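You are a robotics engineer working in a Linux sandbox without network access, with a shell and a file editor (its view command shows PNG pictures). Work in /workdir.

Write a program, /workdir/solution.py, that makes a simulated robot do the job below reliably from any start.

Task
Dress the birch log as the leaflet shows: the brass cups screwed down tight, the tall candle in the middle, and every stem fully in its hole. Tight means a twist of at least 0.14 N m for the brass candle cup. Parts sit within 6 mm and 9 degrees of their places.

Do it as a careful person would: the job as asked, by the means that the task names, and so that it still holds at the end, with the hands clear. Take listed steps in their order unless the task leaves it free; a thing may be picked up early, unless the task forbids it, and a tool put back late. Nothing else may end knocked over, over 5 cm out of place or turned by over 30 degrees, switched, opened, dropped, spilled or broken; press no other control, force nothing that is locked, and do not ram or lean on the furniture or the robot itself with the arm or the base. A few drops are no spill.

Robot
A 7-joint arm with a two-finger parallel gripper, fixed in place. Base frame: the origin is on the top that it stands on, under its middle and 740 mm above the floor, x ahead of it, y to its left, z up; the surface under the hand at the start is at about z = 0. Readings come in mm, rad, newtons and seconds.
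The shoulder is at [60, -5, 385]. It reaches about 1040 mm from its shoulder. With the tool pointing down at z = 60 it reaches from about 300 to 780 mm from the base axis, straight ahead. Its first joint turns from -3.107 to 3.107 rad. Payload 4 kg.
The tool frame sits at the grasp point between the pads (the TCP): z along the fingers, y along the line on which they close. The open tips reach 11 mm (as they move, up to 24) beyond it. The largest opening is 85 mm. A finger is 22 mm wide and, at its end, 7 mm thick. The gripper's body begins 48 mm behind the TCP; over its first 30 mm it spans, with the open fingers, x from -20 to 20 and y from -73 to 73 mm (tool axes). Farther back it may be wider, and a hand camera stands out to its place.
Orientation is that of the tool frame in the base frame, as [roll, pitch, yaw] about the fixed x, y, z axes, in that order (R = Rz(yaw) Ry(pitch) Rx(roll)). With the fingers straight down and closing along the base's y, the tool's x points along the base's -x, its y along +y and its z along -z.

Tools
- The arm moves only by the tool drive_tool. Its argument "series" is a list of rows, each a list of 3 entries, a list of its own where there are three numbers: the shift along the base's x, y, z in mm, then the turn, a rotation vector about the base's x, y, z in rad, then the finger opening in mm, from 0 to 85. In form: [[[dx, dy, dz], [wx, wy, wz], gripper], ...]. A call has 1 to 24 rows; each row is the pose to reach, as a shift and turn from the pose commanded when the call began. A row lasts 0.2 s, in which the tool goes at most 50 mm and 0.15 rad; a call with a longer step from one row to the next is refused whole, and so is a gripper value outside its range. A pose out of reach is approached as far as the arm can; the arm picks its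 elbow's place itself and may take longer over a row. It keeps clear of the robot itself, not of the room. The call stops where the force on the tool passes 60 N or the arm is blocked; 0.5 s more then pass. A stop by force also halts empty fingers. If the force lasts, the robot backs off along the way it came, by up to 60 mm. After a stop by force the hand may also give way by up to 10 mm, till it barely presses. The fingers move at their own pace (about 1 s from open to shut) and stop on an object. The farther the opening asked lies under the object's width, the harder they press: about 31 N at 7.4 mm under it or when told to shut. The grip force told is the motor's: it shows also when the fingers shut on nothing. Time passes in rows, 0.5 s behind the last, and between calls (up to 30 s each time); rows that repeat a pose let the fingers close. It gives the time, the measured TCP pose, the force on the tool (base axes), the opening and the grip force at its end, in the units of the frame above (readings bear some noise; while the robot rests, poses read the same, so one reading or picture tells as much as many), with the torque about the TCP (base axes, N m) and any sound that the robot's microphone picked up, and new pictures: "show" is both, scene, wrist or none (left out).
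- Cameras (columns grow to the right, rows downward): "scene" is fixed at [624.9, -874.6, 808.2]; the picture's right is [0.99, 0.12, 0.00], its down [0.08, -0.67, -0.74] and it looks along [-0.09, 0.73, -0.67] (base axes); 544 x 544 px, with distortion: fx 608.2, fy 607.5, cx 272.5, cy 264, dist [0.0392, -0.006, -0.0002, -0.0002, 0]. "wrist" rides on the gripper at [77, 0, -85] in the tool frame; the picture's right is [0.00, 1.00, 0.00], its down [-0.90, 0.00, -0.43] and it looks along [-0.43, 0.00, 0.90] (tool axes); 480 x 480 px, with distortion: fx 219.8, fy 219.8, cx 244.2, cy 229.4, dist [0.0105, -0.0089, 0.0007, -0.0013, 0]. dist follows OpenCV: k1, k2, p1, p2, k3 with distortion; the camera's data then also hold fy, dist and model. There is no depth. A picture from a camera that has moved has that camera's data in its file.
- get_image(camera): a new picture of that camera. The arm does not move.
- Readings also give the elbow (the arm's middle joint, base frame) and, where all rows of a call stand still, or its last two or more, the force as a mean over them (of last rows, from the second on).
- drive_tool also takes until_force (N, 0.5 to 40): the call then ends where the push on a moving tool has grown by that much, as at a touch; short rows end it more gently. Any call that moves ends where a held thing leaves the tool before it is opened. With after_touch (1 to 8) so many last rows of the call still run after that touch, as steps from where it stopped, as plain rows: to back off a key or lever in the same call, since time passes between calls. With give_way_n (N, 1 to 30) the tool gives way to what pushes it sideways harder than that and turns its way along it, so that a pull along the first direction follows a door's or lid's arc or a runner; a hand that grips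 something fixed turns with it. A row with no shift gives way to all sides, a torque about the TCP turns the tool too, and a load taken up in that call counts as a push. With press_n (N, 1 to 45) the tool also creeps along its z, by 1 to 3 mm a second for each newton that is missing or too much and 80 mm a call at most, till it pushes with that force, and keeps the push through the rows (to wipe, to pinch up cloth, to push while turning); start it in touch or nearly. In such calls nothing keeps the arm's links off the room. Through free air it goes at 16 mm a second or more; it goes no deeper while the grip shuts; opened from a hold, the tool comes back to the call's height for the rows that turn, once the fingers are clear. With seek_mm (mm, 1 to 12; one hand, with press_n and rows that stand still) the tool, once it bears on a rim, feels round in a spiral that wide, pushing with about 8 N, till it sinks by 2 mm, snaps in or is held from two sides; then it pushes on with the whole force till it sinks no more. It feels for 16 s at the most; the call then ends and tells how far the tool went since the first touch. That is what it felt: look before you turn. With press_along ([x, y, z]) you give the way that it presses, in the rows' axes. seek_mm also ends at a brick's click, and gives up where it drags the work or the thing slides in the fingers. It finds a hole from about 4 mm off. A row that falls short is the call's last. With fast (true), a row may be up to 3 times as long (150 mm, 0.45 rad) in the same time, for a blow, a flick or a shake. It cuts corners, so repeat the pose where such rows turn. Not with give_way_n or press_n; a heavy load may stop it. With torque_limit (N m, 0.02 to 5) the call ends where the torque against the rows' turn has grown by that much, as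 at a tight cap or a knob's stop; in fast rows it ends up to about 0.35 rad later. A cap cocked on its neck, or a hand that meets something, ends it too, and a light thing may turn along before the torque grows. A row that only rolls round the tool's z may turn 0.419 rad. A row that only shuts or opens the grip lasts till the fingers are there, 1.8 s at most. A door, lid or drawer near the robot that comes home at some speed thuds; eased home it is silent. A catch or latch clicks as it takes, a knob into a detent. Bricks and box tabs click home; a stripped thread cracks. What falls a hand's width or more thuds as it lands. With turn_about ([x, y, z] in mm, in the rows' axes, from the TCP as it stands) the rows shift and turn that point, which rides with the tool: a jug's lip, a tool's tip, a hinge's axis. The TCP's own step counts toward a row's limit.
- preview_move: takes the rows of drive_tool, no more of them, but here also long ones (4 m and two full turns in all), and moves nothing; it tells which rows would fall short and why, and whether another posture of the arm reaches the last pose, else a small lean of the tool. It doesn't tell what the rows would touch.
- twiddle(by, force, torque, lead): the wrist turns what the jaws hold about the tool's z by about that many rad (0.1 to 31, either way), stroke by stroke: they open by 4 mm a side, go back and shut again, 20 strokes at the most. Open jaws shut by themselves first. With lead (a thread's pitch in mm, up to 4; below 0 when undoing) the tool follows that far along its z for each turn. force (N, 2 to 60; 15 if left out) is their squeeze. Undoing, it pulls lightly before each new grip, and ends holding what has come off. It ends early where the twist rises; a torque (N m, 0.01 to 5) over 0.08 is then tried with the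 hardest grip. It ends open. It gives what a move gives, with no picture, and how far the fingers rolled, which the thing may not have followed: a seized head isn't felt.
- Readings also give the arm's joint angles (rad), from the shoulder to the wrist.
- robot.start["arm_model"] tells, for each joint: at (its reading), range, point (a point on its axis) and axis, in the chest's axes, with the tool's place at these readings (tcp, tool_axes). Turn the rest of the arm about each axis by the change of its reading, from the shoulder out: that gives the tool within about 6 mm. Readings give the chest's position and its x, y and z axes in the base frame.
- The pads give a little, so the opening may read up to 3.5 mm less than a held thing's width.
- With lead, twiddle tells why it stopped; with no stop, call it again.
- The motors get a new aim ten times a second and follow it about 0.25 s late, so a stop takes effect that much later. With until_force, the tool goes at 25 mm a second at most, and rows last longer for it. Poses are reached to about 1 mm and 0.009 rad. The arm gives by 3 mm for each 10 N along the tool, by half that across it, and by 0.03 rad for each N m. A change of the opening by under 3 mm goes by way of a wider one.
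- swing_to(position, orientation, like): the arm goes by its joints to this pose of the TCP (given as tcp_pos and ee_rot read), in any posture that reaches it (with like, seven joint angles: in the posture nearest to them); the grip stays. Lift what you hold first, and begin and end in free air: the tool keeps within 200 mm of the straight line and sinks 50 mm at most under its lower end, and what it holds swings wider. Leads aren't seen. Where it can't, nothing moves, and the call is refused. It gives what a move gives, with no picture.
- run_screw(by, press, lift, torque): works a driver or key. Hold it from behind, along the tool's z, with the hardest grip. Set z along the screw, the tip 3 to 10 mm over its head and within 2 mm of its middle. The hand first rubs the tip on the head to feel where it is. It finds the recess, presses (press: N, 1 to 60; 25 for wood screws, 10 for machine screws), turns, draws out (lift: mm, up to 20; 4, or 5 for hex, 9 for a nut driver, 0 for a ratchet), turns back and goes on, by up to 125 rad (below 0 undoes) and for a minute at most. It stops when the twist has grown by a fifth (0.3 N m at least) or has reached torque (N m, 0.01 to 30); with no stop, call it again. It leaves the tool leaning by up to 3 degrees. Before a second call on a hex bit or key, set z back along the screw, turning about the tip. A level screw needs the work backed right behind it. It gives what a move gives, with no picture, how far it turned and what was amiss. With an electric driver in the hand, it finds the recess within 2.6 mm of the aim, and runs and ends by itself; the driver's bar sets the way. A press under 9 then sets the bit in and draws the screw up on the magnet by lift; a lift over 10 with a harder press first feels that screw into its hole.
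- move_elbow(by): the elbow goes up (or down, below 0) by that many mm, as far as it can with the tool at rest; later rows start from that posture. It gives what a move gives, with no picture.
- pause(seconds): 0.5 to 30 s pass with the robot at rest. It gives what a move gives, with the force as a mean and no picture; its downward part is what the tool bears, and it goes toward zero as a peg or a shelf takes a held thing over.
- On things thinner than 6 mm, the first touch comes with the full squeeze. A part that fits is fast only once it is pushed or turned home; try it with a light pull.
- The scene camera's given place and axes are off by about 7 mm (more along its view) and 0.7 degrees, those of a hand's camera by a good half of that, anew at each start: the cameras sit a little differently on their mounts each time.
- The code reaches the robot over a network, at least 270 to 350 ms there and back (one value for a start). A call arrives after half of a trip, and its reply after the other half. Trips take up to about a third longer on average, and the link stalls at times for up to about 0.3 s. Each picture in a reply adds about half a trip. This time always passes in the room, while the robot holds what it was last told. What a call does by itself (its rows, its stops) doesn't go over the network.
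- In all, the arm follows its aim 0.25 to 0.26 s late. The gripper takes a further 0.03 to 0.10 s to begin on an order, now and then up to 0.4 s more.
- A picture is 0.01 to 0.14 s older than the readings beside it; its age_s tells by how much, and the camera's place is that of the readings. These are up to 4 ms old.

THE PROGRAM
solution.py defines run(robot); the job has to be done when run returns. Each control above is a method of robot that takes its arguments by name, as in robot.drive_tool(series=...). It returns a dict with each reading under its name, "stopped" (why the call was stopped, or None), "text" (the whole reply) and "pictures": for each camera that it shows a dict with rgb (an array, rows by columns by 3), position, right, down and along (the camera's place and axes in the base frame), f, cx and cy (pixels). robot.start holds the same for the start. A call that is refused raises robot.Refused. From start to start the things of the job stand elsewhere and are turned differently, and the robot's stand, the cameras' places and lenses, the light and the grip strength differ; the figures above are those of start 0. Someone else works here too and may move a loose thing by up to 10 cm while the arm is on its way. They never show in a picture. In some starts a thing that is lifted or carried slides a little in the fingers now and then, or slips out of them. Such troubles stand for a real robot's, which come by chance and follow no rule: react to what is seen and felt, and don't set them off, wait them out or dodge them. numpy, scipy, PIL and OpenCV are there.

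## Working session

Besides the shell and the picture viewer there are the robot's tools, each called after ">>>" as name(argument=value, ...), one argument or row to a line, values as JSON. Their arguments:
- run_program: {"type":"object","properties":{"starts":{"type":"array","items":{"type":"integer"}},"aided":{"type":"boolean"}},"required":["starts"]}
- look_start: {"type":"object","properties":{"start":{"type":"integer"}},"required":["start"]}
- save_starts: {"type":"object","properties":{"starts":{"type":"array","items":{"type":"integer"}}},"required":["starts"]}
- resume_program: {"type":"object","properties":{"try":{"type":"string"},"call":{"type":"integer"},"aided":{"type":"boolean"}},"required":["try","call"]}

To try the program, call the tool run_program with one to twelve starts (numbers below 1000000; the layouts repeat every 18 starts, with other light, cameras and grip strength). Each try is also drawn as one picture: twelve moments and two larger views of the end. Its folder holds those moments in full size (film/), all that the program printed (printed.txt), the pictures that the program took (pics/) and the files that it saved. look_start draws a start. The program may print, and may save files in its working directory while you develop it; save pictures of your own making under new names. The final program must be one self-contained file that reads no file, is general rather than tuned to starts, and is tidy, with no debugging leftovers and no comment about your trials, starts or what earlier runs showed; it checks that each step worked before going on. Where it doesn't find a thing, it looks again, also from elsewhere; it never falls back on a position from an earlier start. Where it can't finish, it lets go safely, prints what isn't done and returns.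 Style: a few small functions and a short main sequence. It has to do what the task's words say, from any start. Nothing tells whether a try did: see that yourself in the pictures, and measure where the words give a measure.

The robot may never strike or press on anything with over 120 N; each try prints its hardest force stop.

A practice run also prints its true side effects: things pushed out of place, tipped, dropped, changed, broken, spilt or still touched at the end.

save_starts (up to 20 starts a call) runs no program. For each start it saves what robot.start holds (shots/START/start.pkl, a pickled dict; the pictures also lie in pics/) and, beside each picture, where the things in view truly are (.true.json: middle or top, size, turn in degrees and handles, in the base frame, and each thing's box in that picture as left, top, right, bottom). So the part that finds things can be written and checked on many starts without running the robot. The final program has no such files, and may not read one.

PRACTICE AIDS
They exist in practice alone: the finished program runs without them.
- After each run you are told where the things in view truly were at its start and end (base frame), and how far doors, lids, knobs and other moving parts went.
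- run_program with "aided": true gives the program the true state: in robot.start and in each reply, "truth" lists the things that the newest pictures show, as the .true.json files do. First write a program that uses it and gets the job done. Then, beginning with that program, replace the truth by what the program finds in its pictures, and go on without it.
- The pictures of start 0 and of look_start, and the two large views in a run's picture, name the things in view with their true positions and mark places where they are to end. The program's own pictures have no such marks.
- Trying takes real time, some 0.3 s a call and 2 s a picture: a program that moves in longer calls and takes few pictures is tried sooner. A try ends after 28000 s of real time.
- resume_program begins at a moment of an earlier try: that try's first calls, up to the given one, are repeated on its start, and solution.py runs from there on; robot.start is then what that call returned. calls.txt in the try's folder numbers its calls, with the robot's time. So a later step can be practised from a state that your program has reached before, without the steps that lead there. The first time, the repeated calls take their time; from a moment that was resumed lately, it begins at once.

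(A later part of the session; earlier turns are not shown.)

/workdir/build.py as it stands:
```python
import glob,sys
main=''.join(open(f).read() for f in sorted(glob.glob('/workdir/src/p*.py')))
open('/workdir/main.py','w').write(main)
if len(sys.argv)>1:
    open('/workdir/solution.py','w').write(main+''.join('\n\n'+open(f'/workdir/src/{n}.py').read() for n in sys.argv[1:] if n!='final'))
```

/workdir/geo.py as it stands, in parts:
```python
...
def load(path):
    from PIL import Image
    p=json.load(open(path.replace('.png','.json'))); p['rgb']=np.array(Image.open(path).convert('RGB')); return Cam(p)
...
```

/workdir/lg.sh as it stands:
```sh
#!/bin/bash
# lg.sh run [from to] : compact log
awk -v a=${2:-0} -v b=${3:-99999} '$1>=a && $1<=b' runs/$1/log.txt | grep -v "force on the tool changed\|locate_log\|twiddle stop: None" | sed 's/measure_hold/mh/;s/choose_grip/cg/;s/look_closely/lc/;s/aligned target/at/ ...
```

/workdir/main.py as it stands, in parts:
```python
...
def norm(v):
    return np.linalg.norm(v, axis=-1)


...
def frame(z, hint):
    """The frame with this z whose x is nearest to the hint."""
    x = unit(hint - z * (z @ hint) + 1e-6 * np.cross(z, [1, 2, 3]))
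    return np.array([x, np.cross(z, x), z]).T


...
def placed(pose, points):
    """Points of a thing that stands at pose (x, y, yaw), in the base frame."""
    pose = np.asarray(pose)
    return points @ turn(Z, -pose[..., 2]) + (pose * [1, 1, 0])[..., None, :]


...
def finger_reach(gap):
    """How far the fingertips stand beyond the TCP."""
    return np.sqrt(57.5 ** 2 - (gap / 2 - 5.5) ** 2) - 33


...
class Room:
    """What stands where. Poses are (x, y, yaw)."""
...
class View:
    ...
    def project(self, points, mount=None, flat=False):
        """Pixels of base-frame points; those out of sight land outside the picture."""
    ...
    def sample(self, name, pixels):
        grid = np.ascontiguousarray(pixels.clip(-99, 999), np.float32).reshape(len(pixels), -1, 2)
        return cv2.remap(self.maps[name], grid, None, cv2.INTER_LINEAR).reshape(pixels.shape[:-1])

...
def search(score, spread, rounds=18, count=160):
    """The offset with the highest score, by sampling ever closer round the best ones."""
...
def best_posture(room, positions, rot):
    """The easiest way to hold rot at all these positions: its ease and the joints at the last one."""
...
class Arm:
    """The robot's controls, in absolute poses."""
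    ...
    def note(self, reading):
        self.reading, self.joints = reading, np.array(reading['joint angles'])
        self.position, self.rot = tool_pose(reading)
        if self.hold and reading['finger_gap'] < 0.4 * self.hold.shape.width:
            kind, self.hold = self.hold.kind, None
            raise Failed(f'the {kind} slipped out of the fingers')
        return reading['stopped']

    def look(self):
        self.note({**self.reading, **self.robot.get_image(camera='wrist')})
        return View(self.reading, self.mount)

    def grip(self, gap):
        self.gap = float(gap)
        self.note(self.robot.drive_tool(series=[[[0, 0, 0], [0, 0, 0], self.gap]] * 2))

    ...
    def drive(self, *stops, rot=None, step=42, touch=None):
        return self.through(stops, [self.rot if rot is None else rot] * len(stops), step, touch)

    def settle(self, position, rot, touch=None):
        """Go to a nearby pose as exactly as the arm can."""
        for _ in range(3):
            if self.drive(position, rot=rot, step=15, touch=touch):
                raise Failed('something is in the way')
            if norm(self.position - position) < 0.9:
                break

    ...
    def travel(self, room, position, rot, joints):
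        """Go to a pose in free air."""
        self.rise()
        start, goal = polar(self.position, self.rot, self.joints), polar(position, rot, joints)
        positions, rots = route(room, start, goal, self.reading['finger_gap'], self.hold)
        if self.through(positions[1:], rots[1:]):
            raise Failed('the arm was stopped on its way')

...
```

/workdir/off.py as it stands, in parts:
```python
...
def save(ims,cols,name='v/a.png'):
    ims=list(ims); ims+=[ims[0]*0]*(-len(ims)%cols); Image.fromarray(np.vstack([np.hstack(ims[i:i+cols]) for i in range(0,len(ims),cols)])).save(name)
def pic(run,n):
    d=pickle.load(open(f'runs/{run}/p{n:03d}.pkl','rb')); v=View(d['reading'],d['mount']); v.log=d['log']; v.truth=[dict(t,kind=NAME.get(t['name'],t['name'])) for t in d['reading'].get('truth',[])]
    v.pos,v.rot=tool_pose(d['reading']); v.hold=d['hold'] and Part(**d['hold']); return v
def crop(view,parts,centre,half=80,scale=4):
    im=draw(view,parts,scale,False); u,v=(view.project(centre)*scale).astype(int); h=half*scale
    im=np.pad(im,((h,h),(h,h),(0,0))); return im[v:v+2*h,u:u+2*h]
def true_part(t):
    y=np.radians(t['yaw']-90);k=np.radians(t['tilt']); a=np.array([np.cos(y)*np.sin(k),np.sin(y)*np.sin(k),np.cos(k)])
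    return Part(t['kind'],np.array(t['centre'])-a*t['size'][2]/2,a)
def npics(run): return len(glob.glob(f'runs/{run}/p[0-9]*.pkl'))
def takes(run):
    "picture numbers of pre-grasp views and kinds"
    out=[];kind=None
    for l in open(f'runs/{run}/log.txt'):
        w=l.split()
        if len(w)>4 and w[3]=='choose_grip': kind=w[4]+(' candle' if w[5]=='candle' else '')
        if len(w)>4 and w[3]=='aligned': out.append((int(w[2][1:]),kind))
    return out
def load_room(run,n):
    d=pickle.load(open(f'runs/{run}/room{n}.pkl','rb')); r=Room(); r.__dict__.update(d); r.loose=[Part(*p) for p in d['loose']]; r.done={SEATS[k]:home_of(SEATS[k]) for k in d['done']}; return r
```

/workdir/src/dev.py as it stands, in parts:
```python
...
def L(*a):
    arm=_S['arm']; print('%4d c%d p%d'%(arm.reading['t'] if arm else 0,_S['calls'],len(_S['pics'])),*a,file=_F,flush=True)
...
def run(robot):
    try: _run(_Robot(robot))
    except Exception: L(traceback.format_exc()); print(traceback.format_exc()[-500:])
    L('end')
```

```bash
cd /workdir
sed -i 's/print(traceback.format_exc()\[-500:\])/print(traceback.format_exc()[-90:])/' src/dev.py
for s in 1 3 9 16; do grep "asked [0-9]" runs/013_start$s/log.txt | cut -d' ' -f6- | tr '\n' ';'; echo; grep "survey\|calibrate" runs/013_start$s/log.txt; grep -c travel runs/013_start$s/log.txt; grep "FAIL\|stop:" runs/013_start$s/log.txt | cut -c1-200; done; python3 - <<'E'
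import re,numpy as np
for s in (1,3,9,16):
    for l in open(f'/workdir/runs/013_start{s}/log.txt'):
        if ' travel ' in l:
            q,p=[np.array(x.split(),float) for x in re.findall(r'(?:q|plan) \[([^\]]*)\]',l)]
            err=float(re.search(r'err (\S+)',l)[1])
            if abs(q-p)[4:].max()>0.8 or err>2 or abs(int(l.split()[-1]))>40: print(s,l[l.index('travel')+7:].strip().replace('  ',' '))
E
```

```text
41 gap 41.1 force 0.0 ;38 gap 38.1 force 0.0 ;37 gap 37.5 force 0.7 ;36 gap 36.0 force 0.0 ;35 gap 34.6 force 0.0 ;
  48 c30 p13 survey be0.86 be0.78 sh0.69 sh0.68 ta0.68 cu1.05 cu1.04 cu1.01 pi0.87 pi0.85 pi0.81 pi0.78 co0.73 co0.57 ro0.83 n=15
  97 c39 p16 calibrate [-2.5,0.9,2.4,-0.0,0.1,-0.1] log [0.1,-0.5] 0.1
48
 344 c100 p19     drive_tool stop: stopped in row 2: the held thing left the tool; the commanded pose is  F [-0.8, -1.1, 0.4] z 25.6 gap 36.0 []
41 gap 40.9 force 0.1 ;38 gap 38.5 force 0.2 ;37 gap 37.7 force 0.2 ;36 gap 37.1 force 0.0 ;35 gap 35.2 force 0.1 ;
  46 c29 p13 survey be0.78 be0.78 sh0.71 sh0.71 ta0.66 cu1.02 cu1.02 cu0.98 pi0.89 pi0.89 pi0.76 pi0.59 co0.92 co0.83 ro0.88 n=15
  94 c38 p16 calibrate [-1.9,-3.0,-4.7,0.3,0.1,0.0] log [-0.7,0.3] 0.1
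46
 348 c96 p19     drive_tool stop: stopped in row 2: the held thing left the tool; the commanded pose is  F [-0.3, -0.2, -0.8] z 29.0 gap 37.1 []
41 gap 41.4 force 0.1 ;38 gap 38.4 force 0.1 ;37 gap 38.0 force 0.6 ;36 gap 35.7 force 0.0 ;35 gap 35.2 force 0.0 ;
  46 c29 p13 survey be0.81 sh0.75 sh0.70 ta0.67 be0.66 cu1.03 cu1.03 cu1.00 pi0.84 pi0.74 pi0.72 pi0.58 co0.85 co0.69 ro0.82 n=15
  93 c38 p16 calibrate [1.6,3.1,-6.9,-0.0,-0.2,-0.5] log [0.1,0.6] 0.0
48
41 gap 41.1 force 0.1 ;38 gap 38.5 force 0.1 ;37 gap 37.8 force 0.5 ;36 gap 36.5 force 0.1 ;35 gap 35.4 force 0.0 ;
  50 c29 p13 survey sh0.84 sh0.78 be0.77 ta0.67 cu1.04 cu1.01 cu0.99 pi0.90 pi0.76 pi0.61 pi0.58 co0.73 co0.57 ro0.80 n=14
  94 c37 p16 calibrate [-1.8,3.0,-8.5,-0.5,0.3,-0.0] log [1.0,-0.6] -0.4
46
1 [326.8,93.7,345.0] dt 3 err 2.2 q [-0.33 0.04 -0.68 2.04 0.04 1.07 -0.09] plan [ 0.34 0.02 -0.  2.06 0.  1.07 -0.06] elb 1
1 [-143.7,308.1,345.0] dt 3 err 1.8 q [ 1.27 0.48 -1.26 1.8  0.49 1.22 -0.67] plan [ 1.19 0.67 -1.58 1.83 0.68 1.38 -0.92] elb 44
1 [272.6,323.9,175.0] dt 38 err 2.4 q [ 0.75 0.57 -0.33 2.01 0.31 0.61 -1.58] plan [ 0.99 0.53 -0.  2.02 0.  0.58 -1.29] elb -7
1 [404.2,305.2,175.0] dt 5 err 1.1 q [ 0.2  0.83 -0.86 1.76 0.78 0.92 0.4 ] plan [ 0.73 0.64 -0.  1.78 0.  0.72 1.07] elb -49
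1 [588.1,146.6,230.0] dt 7 err 0.9 q [-0.16 1.19 -1.19 0.98 0.84 1.69 2.31] plan [ 0.05 0.95 -0.42 1.01 0.22 1.49 2.65] elb -82
1 [629.8,-3.1,230.0] dt 8 err 1.8 q [-0.94 1.46 -1.26 1.19 0.17 1.18 1.67] plan [-0.48 1.09 -0.  1.22 -1.  1.51 2.38] elb -140
1 [789.2,134.0,230.0] dt 5 err 1.3 q [-0.09 0.89 -0.38 1.33 0.3  0.39 0.05] plan [-0.36 1.07 -1.04 1.35 1.25 0.69 -0.55] elb 65
1 [212.2,426.8,230.0] dt 4 err 2.5 q [ 0.87 0.61 -0.54 1.74 0.38 0.9 -0.42] plan [ 1.23 0.54 -0.  1.75 0.  0.85 -0.08] elb -14
1 [254.3,322.0,290.0] dt 4 err 2.9 q [ 0.59 0.36 -0.57 1.9  0.24 0.95 -0.29] plan [ 1.03 0.3 -0.  1.91 0.  0.93 -0.04] elb -8
1 [469.8,10.5,230.0] dt 10 err 1.1 q [-0.8  1.26 -1.19 1.32 0.37 1.56 1.94] plan [-0.7  1.06 -0.82 1.35 0.08 1.51 2.2 ] elb -71
1 [575.2,443.5,230.0] dt 17 err 1.7 q [ 0.47 1.07 -0.84 0.94 0.89 1.3 -0.27] plan [ 0.77 0.94 -0.  0.95 0.14 1.13 0.08] elb -43
1 [708.3,453.1,230.0] dt 10 err 2.1 q [ 0.49 1.12 -0.21 0.64 0.05 1.04 -2.77] plan [ 0.56 1.1 -0.  0.66 -0.16 1.04 -2.69] elb -2
1 [-19.4,505.5,290.0] dt 11 err 0.5 q [ 1.33 1.01 -1.02 1.02 0.65 1.74 -0.55] plan [ 1.61 0.82 -0.23 1.05 0.11 1.6 -0.19] elb -60
1 [-34.9,331.5,230.0] dt 15 err 0.7 q [ 0.96 1.01 -1.03 1.66 0.27 1.32 -1.09] plan [ 1.52 0.73 -0.  1.68 -0.38 1.36 -0.39] elb -85
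1 [262.6,324.0,299.2] dt 3 err 0.9 q [ 0.27 0.93 -0.95 1.39 0.16 1.59 -0.96] plan [ 0.75 0.71 -0.  1.42 -0.32 1.64 -0.43] elb -61
1 [48.1,319.8,230.0] dt 6 err 1.3 q [ 0.9  0.84 -1.11 1.84 0.59 1.29 -0.79] plan [ 1.57 0.52 -0.  1.87 -0.04 1.1 -0.08] elb -78
1 [-43.0,312.0,268.0] dt 10 err 0.3 q [ 0.9  0.67 -1.12 1.92 0.3  1.06 -1.39] plan [ 1.33 0.41 -0.41 1.95 -0.15 1.02 -0.88] elb -52
1 [334.8,319.7,343.9] dt 7 err 0.7 q [ 0.25 0.84 -1.59 1.78 1.12 1.67 0.87] plan [ 1.11 0.28 -0.  1.8  0.4  1.03 1.54] elb -117
1 [629.8,-3.1,230.0] dt 7 err 1.5 q [-0.93 1.8 -1.89 1.19 0.85 1.39 1.25] plan [-0.48 1.09 -0.  1.22 -1.  1.51 2.38] elb -282
1 [631.5,0.1,230.0] dt 3 err 1.4 q [-0.9  1.71 -1.84 1.22 0.89 1.38 1.19] plan [-0.44 1.02 -0.  1.23 -0.91 1.42 2.31] elb -269
3 [-143.7,308.1,345.0] dt 3 err 1.6 q [ 1.28 0.48 -1.25 1.8  0.48 1.22 -0.67] plan [ 1.19 0.67 -1.58 1.83 0.68 1.38 -0.92] elb 46
3 [311.2,205.4,175.0] dt 5 err 1.1 q [ 0.08 0.62 -0.84 2.2  0.79 0.66 0.28] plan [ 0.69 0.45 -0.  2.22 0.  0.47 1.09] elb -32
3 [193.9,163.8,230.0] dt 14 err 2.1 q [ 1.25 0.57 -0.22 2.12 0.46 1.19 -2.52] plan [ 1.4  0.55 -0.  2.13 0.38 1.14 -2.4 ] elb -3
3 [13.5,498.4,290.0] dt 17 err 0.9 q [ 1.18 1.31 -1.36 0.72 0.62 2.04 2.31] plan [ 1.41 1.05 -0.2  0.75 -0.21 1.96 2.78] elb -96
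3 [450.6,-185.1,230.0] dt 9 err 1.8 q [-1.59 0.79 -1.1  2.16 0.5  0.29 0.67] plan [-1.69 1.  -1.42 2.18 1.11 0.53 0.07] elb 73
3 [189.8,187.9,230.0] dt 8 err 0.5 q [-0.43 1.4 -1.66 2.14 0.71 1.26 1.23] plan [-0.46 1.04 -1.36 2.17 0.39 1.03 1.66] elb -137
3 [23.0,504.8,290.0] dt 6 err 0.7 q [ 1.69 0.63 -0.57 1.81 1.21 1.2 -2.04] plan [ 1.35 0.89 -1.22 1.83 1.47 1.68 -2.15] elb 78
3 [309.2,363.3,290.0] dt 3 err 2.4 q [ 0.35 0.63 -0.99 1.7  0.58 1.13 -0.5 ] plan [ 0.97 0.43 -0.  1.71 0.  1.01 0.02] elb -40
3 [243.3,524.5,230.0] dt 3 err 1.7 q [ 0.81 0.92 -0.88 1.32 0.7  1.23 -0.56] plan [ 1.23 0.74 -0.  1.35 0.  1.05 -0.06] elb -50
3 [446.3,-67.7,230.0] dt 5 err 1.5 q [-1.17 0.9 -1.3  1.92 0.72 0.96 0.94] plan [-1.02 0.63 -0.92 1.95 0.28 0.79 1.35] elb -73
3 [428.8,237.2,230.0] dt 9 err 1.3 q [-0.36 0.95 -1.24 1.77 0.67 0.99 0.51] plan [-0.05 0.62 -0.59 1.79 -0.  0.84 1.1 ] elb -92
3 [312.8,69.2,290.0] dt 3 err 0.8 q [-0.12 0.69 -1.02 1.86 0.56 1.58 0.2 ] plan [ 0.54 0.45 -0.  1.88 0.23 1.37 0.71] elb -53
3 [396.6,-258.1,230.0] dt 6 err 2.0 q [-1.28 1.21 -1.48 1.5  0.97 1.72 2.28] plan [-1.27 1.06 -1.29 1.51 0.81 1.59 2.4 ] elb -51
3 [404.5,330.2,290.0] dt 5 err 1.2 q [ 0.62 0.92 -1.  1.47 1.13 1.78 1.06] plan [ 1.14 0.68 -0.  1.49 0.62 1.33 1.42] elb -68
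3 [410.7,226.3,290.0] dt 9 err 0.9 q [-0.12 0.97 -1.4  1.55 0.81 1.58 1.66] plan [ 0.56 0.51 -0.  1.58 -0.02 1.24 2.45] elb -126
3 [309.2,363.3,302.3] dt 2 err 2.6 q [ 0.36 0.59 -0.94 1.67 0.52 1.15 -0.45] plan [ 0.97 0.41 -0.  1.69 0.  1.04 0.02] elb -31
3 [450.6,-185.1,230.0] dt 4 err 1.3 q [-1.58 0.79 -1.1  2.15 0.49 0.28 0.68] plan [-1.69 1.  -1.42 2.18 1.11 0.53 0.07] elb 74
3 [452.2,-185.4,230.0] dt 2 err 0.8 q [-1.56 0.78 -1.09 2.14 0.47 0.3  0.69] plan [-1.68 1.  -1.43 2.16 1.09 0.56 0.08] elb 74
9 [47.3,336.7,345.0] dt 3 err 2.9 q [ 0.65 0.37 -1.24 1.89 0.39 1.16 -0.61] plan [ 0.93 0.19 -0.8  1.92 0.15 1.1 -0.36] elb -23
9 [-143.7,308.1,345.0] dt 3 err 1.8 q [ 1.28 0.48 -1.25 1.8  0.49 1.22 -0.67] plan [ 1.19 0.67 -1.58 1.83 0.68 1.38 -0.92] elb 44
9 [-41.0,468.2,345.0] dt 3 err 5.7 q [ 0.97 0.36 -1.09 1.95 0.76 0.68 -0.83] plan [ 0.87 0.44 -1.3  1.98 0.93 0.78 -1. ] elb 16
9 [160.7,441.7,345.0] dt 3 err 3.4 q [ 0.57 0.27 -1.  2.02 0.67 0.6 -0.78] plan [ 1.4  0.14 -0.  2.05 0.17 0.5 -0.31] elb -9
9 [332.3,332.3,345.0] dt 3 err 4.0 q [ 0.1  0.18 -0.94 2.09 0.5  0.53 -0.6 ] plan [ 0.93 0.08 -0.  2.11 0.14 0.49 -0.26] elb -2
9 [407.0,-235.0,345.0] dt 3 err 2.6 q [-1.02 0.07 -0.41 2.13 -0.03 0.47 0.13] plan [-0.63 0.06 -0.  2.14 -0.11 0.48 0.19] elb 1
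9 [269.6,-385.0,345.0] dt 3 err 3.4 q [-1.38 0.11 -0.28 2.07 -0.09 0.51 0.23] plan [-1.13 0.1 -0.  2.09 -0.16 0.49 0.29] elb 1
9 [355.8,315.1,175.0] dt 37 err 2.2 q [ 0.6  0.63 -0.31 1.86 0.29 0.69 -1.5 ] plan [ 0.82 0.6 -0.  1.87 0.  0.67 -1.23] elb -4
9 [486.0,301.3,175.0] dt 5 err 0.9 q [ 0.16 0.93 -0.84 1.52 0.76 1.05 0.49] plan [ 0.62 0.75 -0.  1.55 0.  0.85 1.06] elb -50
9 [315.1,214.1,290.0] dt 6 err 2.2 q [ 0.21 0.51 -0.91 1.87 0.54 1.25 0.22] plan [ 0.86 0.34 -0.  1.89 0.19 1.12 0.61] elb -23
9 [727.7,250.0,230.0] dt 5 err 2.2 q [ 0.37 1.16 -0.69 0.75 1.16 1.46 1.4 ] plan [ 0.57 1.07 -0.  0.78 0.55 1.25 1.57] elb -29
9 [537.2,207.7,290.0] dt 3 err 4.7 q [-0.27 0.89 -1.03 1.31 0.42 1.29 0.62] plan [ 0.22 0.66 -0.  1.35 -0.33 1.26 1.19] elb -60
9 [354.2,228.8,230.0] dt 9 err 2.4 q [ 0.77 0.51 -0.07 1.86 0.26 0.97 -2.52] plan [ 1.4  0.66 0.88 1.86 -0.33 0.99 -1.92] elb 37
9 [-79.9,484.2,290.0] dt 15 err 0.8 q [ 1.03 1.07 -1.46 1.46 0.81 1.34 0.94] plan [ 1.48 0.6 -0.29 1.5 -0.17 1.09 1.7 ] elb -141
9 [708.6,-53.0,230.0] dt 9 err 1.6 q [-1.09 1.64 -1.57 1.43 0.78 0.7  0.99] plan [-0.52 1.  -0.  1.47 -1.38 1.14 2.4 ] elb -248
9 [485.0,214.2,290.0] dt 3 err 2.7 q [-0.23 1.01 -1.25 1.31 0.6  1.52 0.26] plan [ 0.31 0.68 -0.  1.32 -0.24 1.41 0.94] elb -97
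9 [31.6,433.8,230.0] dt 5 err 2.7 q [ 0.98 0.8 -1.1  1.77 0.8  1.1 -0.66] plan [ 1.64 0.51 -0.  1.81 0.  0.82 0.05] elb -71
9 [425.1,310.6,290.0] dt 5 err 2.6 q [ 0.15 0.72 -0.97 1.55 0.61 1.21 -0.58] plan [ 0.7  0.51 -0.  1.57 0.  1.06 -0.06] elb -45
9 [24.6,293.1,230.0] dt 7 err 1.5 q [ 0.74 0.76 -1.45 2.22 0.92 1.04 0. ] plan [ 1.23 0.29 -0.56 2.24 0.25 0.66 0.76] elb -93
9 [337.1,310.5,290.0] dt 6 err 2.7 q [ 0.15 0.62 -1.08 1.76 0.6  1.13 -0.6 ] plan [ 0.84 0.38 -0.  1.79 0.  0.98 -0.02] elb -46
9 [159.1,546.3,230.0] dt 5 err 3.9 q [ 1.1  0.81 -0.54 1.35 0.43 1.1 -2.28] plan [ 1.39 0.74 -0.  1.36 0.  1.05 -1.97] elb -19
9 [513.1,310.6,290.0] dt 5 err 0.8 q [ 0.17 0.83 -0.9  1.27 0.64 1.33 -0.4 ] plan [ 0.6  0.66 -0.  1.3  0.  1.19 0.04] elb -45
9 [583.9,425.9,230.0] dt 5 err 2.6 q [ 0.53 1.19 -0.98 0.74 1.1  1.56 1.29] plan [ 0.79 1.03 -0.  0.77 0.24 1.33 1.58] elb -54
9 [-94.0,459.6,290.0] dt 6 err 2.1 q [ 1.34 0.93 -1.  1.22 0.47 1.54 -0.46] plan [ 1.26 1.02 -1.28 1.25 0.66 1.63 -0.6 ] elb 36
9 [720.6,127.4,230.0] dt 16 err 3.3 q [ 0.11 0.85 0.03 1.16 -0.3  0.92 -2.84] plan [ 0.52 1.05 1.03 1.17 -1.18 1.27 -2.4 ] elb 65
9 [-89.9,451.0,290.0] dt 9 err 5.5 q [ 0.95 0.5 -0.79 2.31 0.81 -0.26 -0.25] plan [ 0.93 0.46 -0.81 2.33 0.91 -0.26 -0.37] elb -5
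9 [332.6,311.0,301.5] dt 5 err 1.7 q [ 0.28 0.55 -1.15 1.93 0.95 1.16 1.18] plan [ 1.09 0.29 -0.  1.96 0.45 0.82 1.64] elb -43
9 [513.6,315.1,301.5] dt 4 err 2.2 q [ 0.51 0.95 -0.62 0.89 0.65 1.74 0.48] plan [ 0.73 0.86 -0.  0.92 0.23 1.62 0.7 ] elb -29
9 [141.5,314.3,259.5] dt 7 err 5.2 q [ 0.6  0.48 -0.65 1.94 -0.  1.01 -0.99] plan [ 1.07 0.4 -0.  1.96 -0.3  1.04 -0.65] elb -13
9 [708.6,-53.0,230.0] dt 8 err 2.4 q [-1.08 1.46 -1.3  1.45 0.3  0.58 1.33] plan [-0.52 1.  -0.  1.47 -1.38 1.14 2.4 ] elb -173
9 [710.5,-55.6,230.0] dt 3 err 2.6 q [-1.07 1.46 -1.3  1.39 0.29 0.65 1.36] plan [-0.52 1.01 -0.  1.42 -1.33 1.16 2.36] elb -172
16 [325.1,-99.4,345.0] dt 3 err 3.3 q [0.35 0.  0.7 2.07 0.01 1.06 0.06] plan [-0.36 0.02 -0.  2.05 0.  1.07 0.06] elb 3
16 [326.8,93.7,345.0] dt 3 err 3.7 q [ 0.66 0.01 0.34 2.06 0.  1.08 -0.04] plan [ 0.34 0.02 -0.  2.06 0.  1.07 -0.06] elb -0
16 [223.1,256.6,345.0] dt 3 err 3.2 q [ 0.99 0.07 -0.02 2.  -0.  1.07 -0.14] plan [ 1.  0.07 -0.  2.  0.  1.07 -0.15] elb 1
16 [47.3,336.7,345.0] dt 4 err 2.1 q [ 1.31 0.16 -0.33 1.91 0.06 1.08 -0.24] plan [ 0.93 0.19 -0.8  1.92 0.15 1.1 -0.36] elb 5
16 [-143.7,308.1,345.0] dt 4 err 2.6 q [ 1.29 0.48 -1.24 1.79 0.48 1.22 -0.66] plan [ 1.19 0.67 -1.58 1.83 0.68 1.38 -0.92] elb 46
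16 [-41.0,468.2,345.0] dt 3 err 2.7 q [ 1.01 0.36 -1.04 1.96 0.76 0.65 -0.83] plan [ 0.87 0.44 -1.3  1.98 0.93 0.78 -1. ] elb 14
16 [441.7,160.7,345.0] dt 3 err 2.7 q [-0.29 0.08 -0.76 2.13 0.22 0.49 -0.28] plan [ 0.42 0.05 -0.  2.15 0.07 0.48 -0.13] elb -1
16 [407.0,-235.0,345.0] dt 3 err 2.5 q [-0.88 0.07 -0.25 2.13 -0.08 0.48 0.18] plan [-0.63 0.06 -0.  2.14 -0.11 0.48 0.19] elb -0
16 [698.6,76.6,230.0] dt 7 err 2.8 q [-0.18 1.19 -0.98 0.72 0.76 1.57 2. ] plan [ 0.07 1.04 -0.  0.73 -0.1  1.46 2.33] elb -52
16 [-122.8,487.1,290.0] dt 16 err 1.2 q [ 1.33 1.2 -1.57 1.18 1.  1.75 1.79] plan [ 1.33 1.02 -1.28 1.21 0.74 1.59 1.92] elb -65
16 [542.8,196.0,290.0] dt 8 err 2.0 q [ 0.22 0.83 -0.93 1.55 1.2  1.54 1.47] plan [ 0.73 0.63 -0.  1.56 0.7  1.11 1.79] elb -56
16 [-136.7,480.2,290.0] dt 4 err 2.7 q [ 1.43 0.65 -0.62 1.5  0.12 1.02 -1.94] plan [ 1.46 0.62 -0.58 1.52 0.09 1.01 -1.91] elb -5
16 [275.1,382.6,230.0] dt 4 err 2.7 q [ 0.55 0.66 -0.77 1.78 0.55 0.93 -0.56] plan [ 1.06 0.51 -0.  1.8  0.  0.83 -0.07] elb -31
16 [459.0,42.5,290.0] dt 4 err 3.3 q [-0.35 0.42 -0.63 1.82 0.29 0.99 -0.28] plan [ 0.11 0.35 -0.  1.83 0.  0.96 0.01] elb -8
16 [307.6,174.6,230.0] dt 4 err 3.6 q [ 0.16 0.74 -0.68 1.75 0.33 1.34 -0.41] plan [ 0.6  0.62 -0.  1.78 -0.01 1.27 -0.01] elb -31
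16 [-133.7,480.4,290.0] dt 5 err 2.2 q [ 1.22 0.7 -0.72 1.57 -0.09 0.92 -1.68] plan [ 1.46 0.6 -0.29 1.59 -0.44 0.98 -1.4 ] elb -24
16 [397.6,329.6,230.0] dt 8 err 1.9 q [-0.08 0.94 -1.24 1.74 0.78 0.99 0.68] plan [ 0.21 0.62 -0.59 1.76 0.11 0.78 1.25] elb -91
16 [466.0,-75.1,290.0] dt 4 err 2.8 q [-0.38 0.7 -0.88 1.69 0.9  1.51 0.72] plan [ 0.17 0.52 -0.  1.72 0.52 1.21 1.08] elb -41
16 [478.8,420.8,230.0] dt 6 err 3.4 q [ 0.24 1.06 -1.27 1.52 1.32 1.22 1.91] plan [ 0.84 0.67 -0.  1.55 0.17 0.67 2.64] elb -121
16 [-132.4,460.2,290.0] dt 7 err 3.2 q [ 1.44 0.94 -0.97 1.17 0.46 1.56 -0.42] plan [ 1.4  0.96 -1.08 1.18 0.53 1.6 -0.48] elb 12
16 [672.8,333.9,230.0] dt 10 err 2.7 q [ 0.59 1.19 -0.64 0.78 1.27 1.54 1.19] plan [ 0.79 1.11 -0.  0.79 0.72 1.33 1.32] elb -27
16 [747.5,459.3,230.0] dt 10 err 1.1 q [ 0.49 1.18 -0.75 0.92 1.51 0.98 1.76] plan [ 0.75 1.06 -0.  0.94 0.77 0.66 1.95] elb -42
16 [-140.6,472.1,290.0] dt 10 err 2.8 q [ 1.26 1.13 -1.21 1.11 0.41 1.55 -1.15] plan [ 1.27 1.03 -1.04 1.15 0.26 1.5 -1.06] elb -35
16 [65.1,394.2,230.3] dt 5 err 1.9 q [ 0.81 0.76 -1.18 1.92 0.83 1.05 -1.19] plan [ 1.56 0.43 -0.  1.94 0.  0.76 -0.39] elb -77
16 [459.0,42.5,302.3] dt 5 err 2.3 q [-0.68 0.64 -1.23 1.8  0.65 1.18 -0.63] plan [ 0.11 0.33 -0.  1.81 0.  1.  0.01] elb -60
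16 [115.8,414.4,230.3] dt 7 err 1.5 q [ 0.73 0.83 -1.19 1.83 0.87 1.12 -0.92] plan [ 1.44 0.48 -0.  1.87 0.  0.8 -0.1 ] elb -84
16 [451.0,218.3,302.3] dt 4 err 1.3 q [-0.19 0.74 -1.2  1.63 0.7  1.26 -0.67] plan [ 0.51 0.43 -0.  1.66 0.  1.05 -0.04] elb -69
16 [13.9,374.2,264.3] dt 6 err 1.4 q [ 0.86 0.8 -1.4  1.93 0.87 1.21 -0.54] plan [ 1.35 0.37 -0.45 1.95 0.21 0.87 0.13] elb -96
16 [455.0,130.4,336.3] dt 5 err 1.8 q [-0.47 0.64 -1.27 1.68 0.63 1.3 -0.63] plan [ 0.32 0.32 -0.  1.7  0.  1.12 -0.02] elb -56
16 [708.5,221.0,230.0] dt 3 err 3.5 q [ 0.17 1.13 -0.74 0.71 0.77 1.44 -1.31] plan [ 0.37 1.02 -0.  0.76 0.1  1.3 -1.06] elb -36
16 [707.9,220.8,230.0] dt 3 err 3.2 q [ 0.17 1.11 -0.74 0.75 0.79 1.42 -1.36] plan [ 0.38 1.02 -0.  0.78 0.12 1.29 -1.1 ] elb -33
```

```bash
cd /workdir && python3 - <<'E'
from off import *
for run in ('012_start0','012_start1','012_start5'):
    o={}
    for n in range(17,npics(run),3):
        d=pickle.load(open(f'runs/{run}/p{n:03d}.pkl','rb'))
        if d['hold']: o[d['hold']['kind']]=(d['reading']['finger_gap'],d['reading']['gripper_force'])
    print(run,o)
print(d['reading']['text'][:900])
E
tail -22 runs/013_start9/calls.txt | tr '\n' ';'; python3 - <<'E'
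from PIL import Image
import glob
f=sorted(glob.glob('/workdir/runs/013_start9/film/*'));print(f[-3:])
from off import *
v=pic('013_start9',19); t=min([t for t in v.truth if t['kind']=='cone'],key=lambda t:norm(t['centre']-v.pos)); print({k:t[k] for k in t if k!='box'})
p=true_part(t)
w=pic('013_start9',18)
lf=np.array(Image.open('start0/pics/000_wrist.png').convert('RGB'))
save([crop(v,[p],p.middle,70,4),crop(w,[p],p.middle,70,4)],2)
E
```

```text
012_start0 {'pine': (44.8, 30.5), 'rose': (47.1, 30.1)}
012_start1 {'pine': (44.7, 20.4), 'rose': (47.9, 20.6), 'tall candle': (21.0, 21.2)}
012_start5 {'cup': (29.0, 22.7), 'pine': (45.0, 21.7), 'rose': (48.9, 23.0), 'berry': (35.3, 22.6), 'tall candle': (20.3, 22.6)}
taken
85 317.9 s drive_tool;86 322.1 s drive_tool;87 326.0 s drive_tool;88 326.4 s get_image;89 328.1 s drive_tool;90 328.5 s get_image;91 331.4 s drive_tool;92 332.5 s drive_tool;93 334.1 s drive_tool;94 335.9 s drive_tool;95 336.3 s get_image;96 338.2 s drive_tool;97 341.8 s drive_tool;98 343.1 s drive_tool;99 344.7 s drive_tool;100 346.0 s drive_tool;101 347.4 s drive_tool;102 348.8 s drive_tool;103 350.3 s drive_tool;104 352.4 s drive_tool;105 353.9 s drive_tool;106 355.3 s drive_tool;['/workdir/runs/013_start9/film/09_264s.png', '/workdir/runs/013_start9/film/10_314s.png', '/workdir/runs/013_start9/film/11_355s.png']
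{'name': 'pine cone', 'centre': [761.0, 12.0, 22.0], 'size': [39.0, 39.0, 90.0], 'yaw': -32.0, 'tilt': 108, 'foot_top_z': [-14.0, 59.0], 'kind': 'cone'}
```

View /workdir/v/a.png

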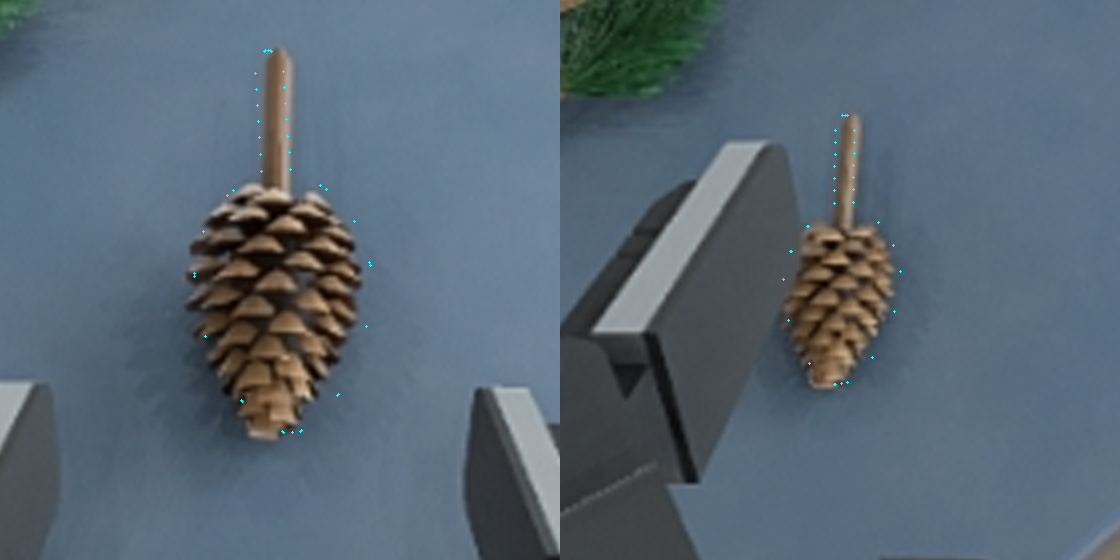

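```bash
cd /workdir && python3 - <<'E'
from off import *
best=[]
for run in ('012_start0','012_start1','012_start5','012_start2'):
    room=load_room(run,2 if run=='012_start0' else 1)
    if run=='012_start0': room.leaflet=np.array([547,148,np.radians(-45)])
    c,s=np.cos(np.radians(30)),np.sin(np.radians(30))
    u,w=np.meshgrid(np.linspace(-215,215,1290),np.linspace(310,-5,945))
    P=placed(room.leaflet,np.stack([u,w*s,w*c],-1).reshape(-1,3)).reshape(*u.shape,3)
    for n in range(1,npics(run)+1):
        v=pic(run,n); px=v.project(P[::40,::40]); seen=v.sample('clear',px)
        area=np.linalg.norm(np.diff(px,axis=0)[:,1:],axis=-1)*np.linalg.norm(np.diff(px,axis=1)[1:],axis=-1)
        best.append((float((np.sqrt(np.minimum(area,400))*seen[1:,1:]*seen[:-1,:-1]).sum()),run,n,P))
best.sort(key=lambda b:-b[0]); print([b[:3] for b in best[:6]])
_,run,n,P=best[0]; v=pic(run,n); save([cv2.remap(v.picture['rgb'],v.project(P).astype(np.float32),None,cv2.INTER_CUBIC)],1)
E
```

```text
[(6333.648796792371, '012_start5', 136), (6331.421407978736, '012_start5', 214), (6327.4157745837565, '012_start0', 139), (6325.444642580654, '012_start5', 278), (6319.211560136322, '012_start0', 182), (6316.397182013807, '012_start5', 60)]
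```

View /workdir/v/a.png

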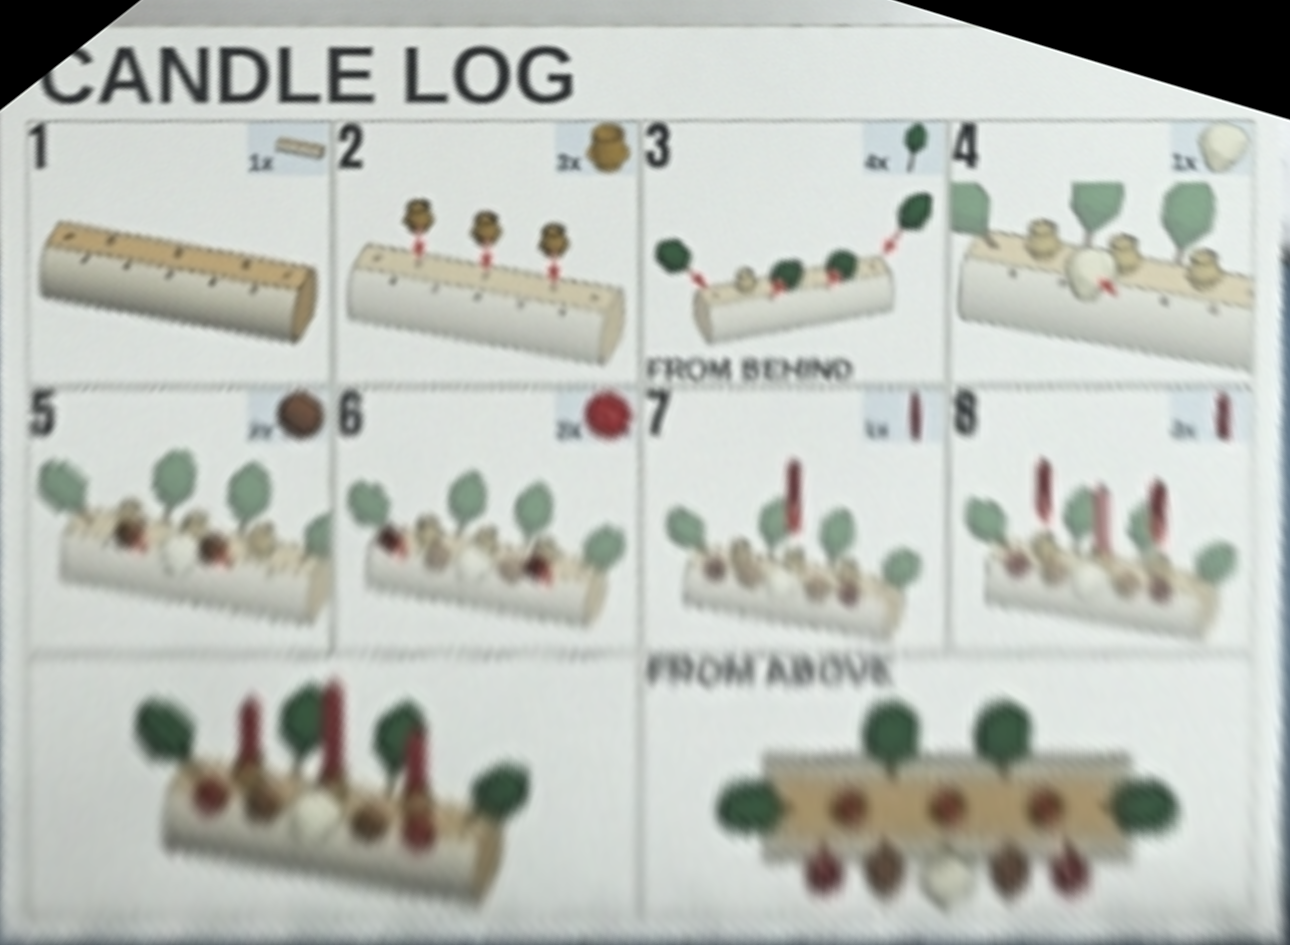

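```bash
cd /workdir && cat > src/ex4.py <<'E'
def _run(robot):
    arm,room=Arm(robot),Room()
    T=robot.start['truth']; cones=sorted([t for t in T if t['name']=='pine cone'],key=lambda t:t['centre'][0]); cones=list({tuple(t['centre']):t for t in cones}.values())
    log=[t for t in T if t['name']=='birch log'][0]; mode={342:0,371:1,372:2}.get(int(log['centre'][0]),3)
    arm.drive(np.r_[arm.position[:2],350])
    def goto(p,x,gap):
        R=frame(-Z,x); top=np.r_[p[:2],320]; arm.grip(gap); arm.travel(room,top,R,best_posture(room,[top],R)[1]); arm.drive(p+30*Z,rot=R); arm.settle(p,R); return R
    def ramp_(a,b,n):
        t=arm.reading['t']; arm.gap=b; arm.note(robot.drive_tool(series=[[[0,0,0],[0,0,0],float(g)] for g in np.linspace(a,b,n)[1:]]+[[[0,0,0],[0,0,0],float(b)]]*2)); return arm.reading['t']-t
    def press():
        p=arm.position.copy(); arm.note(robot.drive_tool(series=[[[0,0,-d],[0,0,0],arm.gap] for d in (.5,1,1.5,2,2,2,2,2)])); f=arm.reading['force']; return f[2],p
    def say(*a): L(*a,'gap',arm.reading['finger_gap'],'force',arm.reading['gripper_force'],arm.reading.get('sound',''))
    def ax(t):
        y=np.radians(t['yaw']-90);k=np.radians(t['tilt']); return np.array([np.cos(y)*np.sin(k),np.sin(y)*np.sin(k),np.cos(k)])
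    t=cones[-1]; a=ax(t); p=np.array(t['centre'])+13*a-10*Z+finger_reach(38)*Z
    R=goto(p,-a,52)
    for w in np.arange(38.5,30,-0.5):
        arm.grip(42); arm.settle(p,R)
        dt=ramp_(42,w,20) if mode in(0,2) else (arm.grip(w) or 0)
        say('mode',mode,'asked',w,'dt %.1f'%dt)
        if arm.reading['finger_gap']<w+0.6 and w<37 and arm.reading['gripper_force']<.3: break
        if mode>=2: f,_=press(); say('     pressed',f)
    arm.grip(60); arm.drive(p+100*Z)
    t=cones[0]; a=ax(t)
    if mode in (0,1):
        p=np.array(t['centre'])-23*a-8*Z+finger_reach(6)*Z; R=goto(p,-a,30); arm.grip(0); say('stem'); arm.drive(p+60*Z,step=10); say('lifted'); arm.look(); L([(q['centre'],q['tilt']) for q in _S['truth'] if q['name']=='pine cone']); arm.drive(p,step=10); arm.grip(30); arm.drive(p+100*Z)
    t=max([t for t in T if t['name']=='brass candle cup'],key=lambda t:t['centre'][1]); p=np.array(t['centre'])*[1,1,0]+38.7*Z; R=goto(p,p,45)
    for w in (30,29,28.5,28,27,26,24,22,0):
        arm.grip(36); arm.settle(p,R); arm.grip(w); say('cup asked',w); f,_=press(); L('     pressed',f)
    arm.grip(45); arm.drive(p+100*Z)
E
python3 build.py dev ex4
```

```text
(no output)
```

>>> run_program(
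  starts=[1,5,2],
  aided=true,
)

```text
start 1: the program ran to its end; ended at 189 s after 102 calls; force stops 0; side effects: log cone broken; picture: runs/014_start1/film.png
truly, at the start (base frame, mm): birch log middle [342.0, 318.0, 43.0], turned -3.0 degrees; short candle middle [-10.0, 293.0, 53.0], turned 1.0 degrees; tall candle middle [-65.0, 292.0, 73.0], turned 1.0 degrees; short candle middle [45.0, 293.0, 53.0], turned 1.0 degrees; pine cone middle [640.0, 80.0, 22.0], turned 0.0 degrees; berry sprig middle [544.0, 150.0, 13.0], turned 88.0 degrees; pine cone middle [846.0, 155.0, 22.0], turned -65.0 degrees; white rose middle [715.0, 461.0, 15.0], turned -30.0 degrees; pine sprig middle [425.0, 68.0, 24.0], turned 38.0 degrees; berry sprig middle [723.0, 108.0, 13.0], turned 97.0 degrees; pine sprig middle [358.0, 206.0, 24.0], turned 79.0 degrees; pine sprig middle [573.0, 444.0, 24.0], turned 91.0 degrees; pine sprig middle [400.0, 427.0, 24.0], turned -96.0 degrees; brass candle cup middle [207.0, 222.0, 17.0], turned -22.0 degrees; brass candle cup middle [-116.0, 416.0, 17.0], turned -65.0 degrees; brass candle cup middle [213.0, 427.0, 17.0], turned -25.0 degrees
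truly, at the end (base frame, mm): birch log middle [342.0, 318.0, 43.0], turned -3.0 degrees; short candle middle [-10.0, 293.0, 53.0], turned 1.0 degrees; tall candle middle [-65.0, 292.0, 73.0], turned 1.0 degrees; short candle middle [45.0, 293.0, 53.0], turned 1.0 degrees; pine cone middle [-3704.0, -10042.0, -60753.0], turned 5.0 degrees; berry sprig middle [544.0, 150.0, 13.0], turned 88.0 degrees; pine cone middle [846.0, 155.0, 22.0], turned -65.0 degrees; white rose middle [715.0, 461.0, 15.0], turned -30.0 degrees; pine sprig middle [425.0, 68.0, 24.0], turned 38.0 degrees; berry sprig middle [723.0, 108.0, 13.0], turned 97.0 degrees; pine sprig middle [358.0, 206.0, 24.0], turned 79.0 degrees; pine sprig middle [573.0, 444.0, 24.0], turned 91.0 degrees; pine sprig middle [400.0, 427.0, 24.0], turned -96.0 degrees; brass candle cup middle [207.0, 222.0, 17.0], turned -22.0 degrees; brass candle cup middle [-116.0, 416.0, 17.0], turned -65.0 degrees; brass candle cup middle [212.0, 426.0, 17.0], turned -27.0 degrees

start 5: the program ran to its end; ended at 161 s after 90 calls; force stops 0; side effects: log cone broken; log cone broken; picture: runs/014_start5/film.png
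truly, at the start (base frame, mm): birch log middle [371.0, 58.0, 43.0], turned -48.0 degrees; short candle middle [219.0, 295.0, 53.0], turned -34.0 degrees; tall candle middle [173.0, 326.0, 73.0], turned -34.0 degrees; short candle middle [265.0, 265.0, 53.0], turned -34.0 degrees; pine cone middle [698.0, -352.0, 22.0], turned -145.0 degrees; berry sprig middle [227.0, -102.0, 14.0], turned -148.0 degrees; pine cone middle [621.0, -10.0, 22.0], turned 116.0 degrees; white rose middle [551.0, -127.0, 51.0], turned -45.0 degrees; pine sprig middle [604.0, -181.0, 70.0], turned -45.0 degrees; berry sprig middle [856.0, -93.0, 13.0], turned -152.0 degrees; pine sprig middle [515.0, 80.0, 24.0], turned -140.0 degrees; pine sprig middle [673.0, -61.0, 30.0], turned 166.0 degrees; pine sprig middle [400.0, -300.0, 24.0], turned -169.0 degrees; brass candle cup middle [359.0, 411.0, 17.0], turned -94.0 degrees; brass candle cup middle [126.0, 378.0, 17.0], turned 80.0 degrees; brass candle cup middle [227.0, 434.0, 17.0], turned 63.0 degrees
truly, at the end (base frame, mm): birch log middle [371.0, 58.0, 43.0], turned -48.0 degrees; short candle middle [219.0, 295.0, 53.0], turned -34.0 degrees; tall candle middle [173.0, 326.0, 73.0], turned -34.0 degrees; short candle middle [265.0, 265.0, 53.0], turned -34.0 degrees; pine cone middle [-9786.0, -4351.0, -60753.0], turned -144.0 degrees; berry sprig middle [227.0, -102.0, 14.0], turned -148.0 degrees; pine cone middle [-11134.0, -2950.0, -60754.0], turned 130.0 degrees; white rose middle [552.0, -127.0, 51.0], turned -45.0 degrees; pine sprig middle [604.0, -181.0, 70.0], turned -45.0 degrees; berry sprig middle [856.0, -93.0, 13.0], turned -152.0 degrees; pine sprig middle [515.0, 80.0, 24.0], turned -140.0 degrees;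 pine sprig middle [678.0, -63.0, 29.0], turned 162.0 degrees; pine sprig middle [400.0, -300.0, 24.0], turned -169.0 degrees; brass candle cup middle [359.0, 411.0, 17.0], turned -94.0 degrees; brass candle cup middle [126.0, 378.0, 17.0], turned 80.0 degrees; brass candle cup middle [227.0, 434.0, 17.0], turned 62.0 degrees

start 2: the program ran to its end; ended at 152 s after 78 calls; force stops 0; side effects: none; picture: runs/014_start2/film.png
truly, at the start (base frame, mm): birch log middle [372.0, 81.0, 43.0], turned -39.0 degrees; short candle middle [222.0, 316.0, 53.0], turned -57.0 degrees; tall candle middle [192.0, 362.0, 73.0], turned -57.0 degrees; short candle middle [252.0, 270.0, 53.0], turned -57.0 degrees; pine cone middle [305.0, -36.0, 22.0], turned 50.0 degrees; berry sprig middle [548.0, -237.0, 51.0], turned -45.0 degrees; pine cone middle [424.0, -170.0, 22.0], turned -14.0 degrees; white rose middle [551.0, -127.0, 51.0], turned -45.0 degrees; pine sprig middle [361.0, -128.0, 24.0], turned 126.0 degrees; berry sprig middle [762.0, -283.0, 13.0], turned -32.0 degrees; pine sprig middle [628.0, -21.0, 24.0], turned 112.0 degrees; pine sprig middle [779.0, 17.0, 24.0], turned 55.0 degrees; pine sprig middle [466.0, -371.0, 24.0], turned 161.0 degrees; brass candle cup middle [150.0, 190.0, 17.0], turned 47.0 degrees; brass candle cup middle [309.0, 414.0, 17.0], turned 16.0 degrees; sprig holder middle [605.0, -180.0, 16.0], turned -45.0 degrees
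truly, at the end (base frame, mm): birch log middle [372.0, 81.0, 43.0], turned -39.0 degrees; short candle middle [222.0, 316.0, 53.0], turned -57.0 degrees; tall candle middle [192.0, 362.0, 73.0], turned -57.0 degrees; short candle middle [252.0, 270.0, 53.0], turned -57.0 degrees; pine cone middle [305.0, -36.0, 22.0], turned 50.0 degrees; berry sprig middle [548.0, -237.0, 51.0], turned -45.0 degrees; pine cone middle [424.0, -170.0, 22.0], turned -14.0 degrees; white rose middle [551.0, -127.0, 51.0], turned -45.0 degrees; pine sprig middle [361.0, -128.0, 24.0], turned 126.0 degrees; berry sprig middle [762.0, -283.0, 13.0], turned -32.0 degrees; pine sprig middle [628.0, -21.0, 24.0], turned 112.0 degrees; pine sprig middle [779.0, 17.0, 24.0], turned 55.0 degrees; pine sprig middle [466.0, -371.0, 24.0], turned 161.0 degrees; brass candle cup middle [150.0, 190.0, 17.0], turned 47.0 degrees; brass candle cup middle [64.0, 242.0, 17.0], turned 115.0 degrees; brass candle cup middle [309.0, 414.0, 17.0], turned 23.0 degrees
```

```bash
cd /workdir && for s in 1 5 2; do cut -d' ' -f4- runs/014_start$s/log.txt | sed 's/^p[0-9]* //;s/^c[0-9]* p[0-9]* //;s/mode . //;s/  */ /g' | cut -c1-110 | tr '\n' ';'; echo; echo; done
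```

```text
asked 38.5 dt 5.1 gap 39.1 force 0.0 ;asked 38.0 dt 5.2 gap 38.4 force 0.1 ;asked 37.5 dt 5.2 gap 38.4 force 0.0 ;asked 37.0 dt 5.3 gap 37.0 force 0.0 ;asked 36.5 dt 5.1 gap 37.2 force 0.1 ;asked 36.0 dt 5.0 gap 36.1 force 0.0 ;stem gap 13.9 force 21.1 ;lifted gap 13.9 force 20.7 ;[([-3704.0, -10042.0, -60753.0], 107), ([846.0, 155.0, 22.0], 108)];cup asked 30 gap 30.1 force 0.1 ; pressed 1.9;cup asked 29 gap 28.9 force 0.1 ; pressed 0.7;cup asked 28.5 gap 29.3 force 0.1 ; pressed 1.1;cup asked 28 gap 29.0 force 1.6 ; pressed 2.4;cup asked 27 gap 28.6 force 2.2 ; pressed 2.1;cup asked 26 gap 28.4 force 3.6 ; pressed 2.9;cup asked 24 gap 28.4 force 10.0 ; pressed 4.8;cup asked 22 gap 28.6 force 12.4 ; pressed 5.0;cup asked 0 gap 28.4 force 21.3 ; pressed 5.2;end;

asked 38.5 dt 0.0 gap 38.5 force 0.0 ;asked 38.0 dt 0.0 gap 38.4 force 0.0 ;asked 37.5 dt 0.0 gap 37.7 force 0.5 ;asked 37.0 dt 0.0 gap 37.7 force 0.2 ;asked 36.5 dt 0.0 gap 37.7 force 1.9 ;asked 36.0 dt 0.0 gap 37.3 force 1.8 ; drive_tool stop: stopped in row 2: the held thing left the tool; the commanded pose is F [-0.4, -0.1, -0.3] z;asked 35.5 dt 0.0 gap 35.5 force 0.2 ;stem gap 10.6 force 23.0 ;lifted gap 10.6 force 22.8 ;[([-9786.0, -4351.0, -60753.0], 107), ([-11134.0, -2950.0, -60754.0], 108)];cup asked 30 gap 29.6 force 0.0 ; pressed -0.3;cup asked 29 gap 28.8 force 0.1 ; pressed 1.3;cup asked 28.5 gap 28.9 force 0.0 ; pressed 0.6;cup asked 28 gap 28.4 force 1.4 ; pressed 2.5;cup asked 27 gap 28.5 force 4.8 ; pressed 4.6;cup asked 26 gap 28.3 force 4.7 ; pressed 1.6;cup asked 24 gap 28.5 force 11.1 ; pressed 4.7;cup asked 22 gap 28.6 force 18.1 ; pressed 2.0;cup asked 0 gap 28.4 force 22.5 ; pressed 3.6;end;

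asked 38.5 dt 5.1 gap 39.3 force 0.0 ; pressed 0.1 gap 39.3 force 0.0 ;asked 38.0 dt 5.4 gap 38.6 force 0.0 ; pressed -0.5 gap 38.6 force 0.1 ;asked 37.5 dt 5.5 gap 38.5 force 0.1 ; pressed -0.1 gap 38.5 force 0.1 ;asked 37.0 dt 5.3 gap 37.5 force 0.1 ; pressed 0.1 gap 37.5 force 0.2 ;asked 36.5 dt 5.6 gap 36.9 force 0.1 ;cup asked 30 gap 29.5 force 0.3 ; pressed 0.3;cup asked 29 gap 29.3 force 1.7 ; pressed 0.1;cup asked 28.5 gap 28.8 force 0.6 ; pressed 3.0;cup asked 28 gap 29.0 force 2.8 ; pressed 3.2;cup asked 27 gap 28.7 force 7.3 ; pressed 4.2;cup asked 26 gap 28.6 force 7.5 ; pressed 4.7;cup asked 24 gap 28.6 force 18.7 ; pressed 2.1;cup asked 22 gap 28.5 force 23.1 ; pressed 4.5;cup asked 0 gap 28.1 force 38.5 ; pressed 4.3;end;
```

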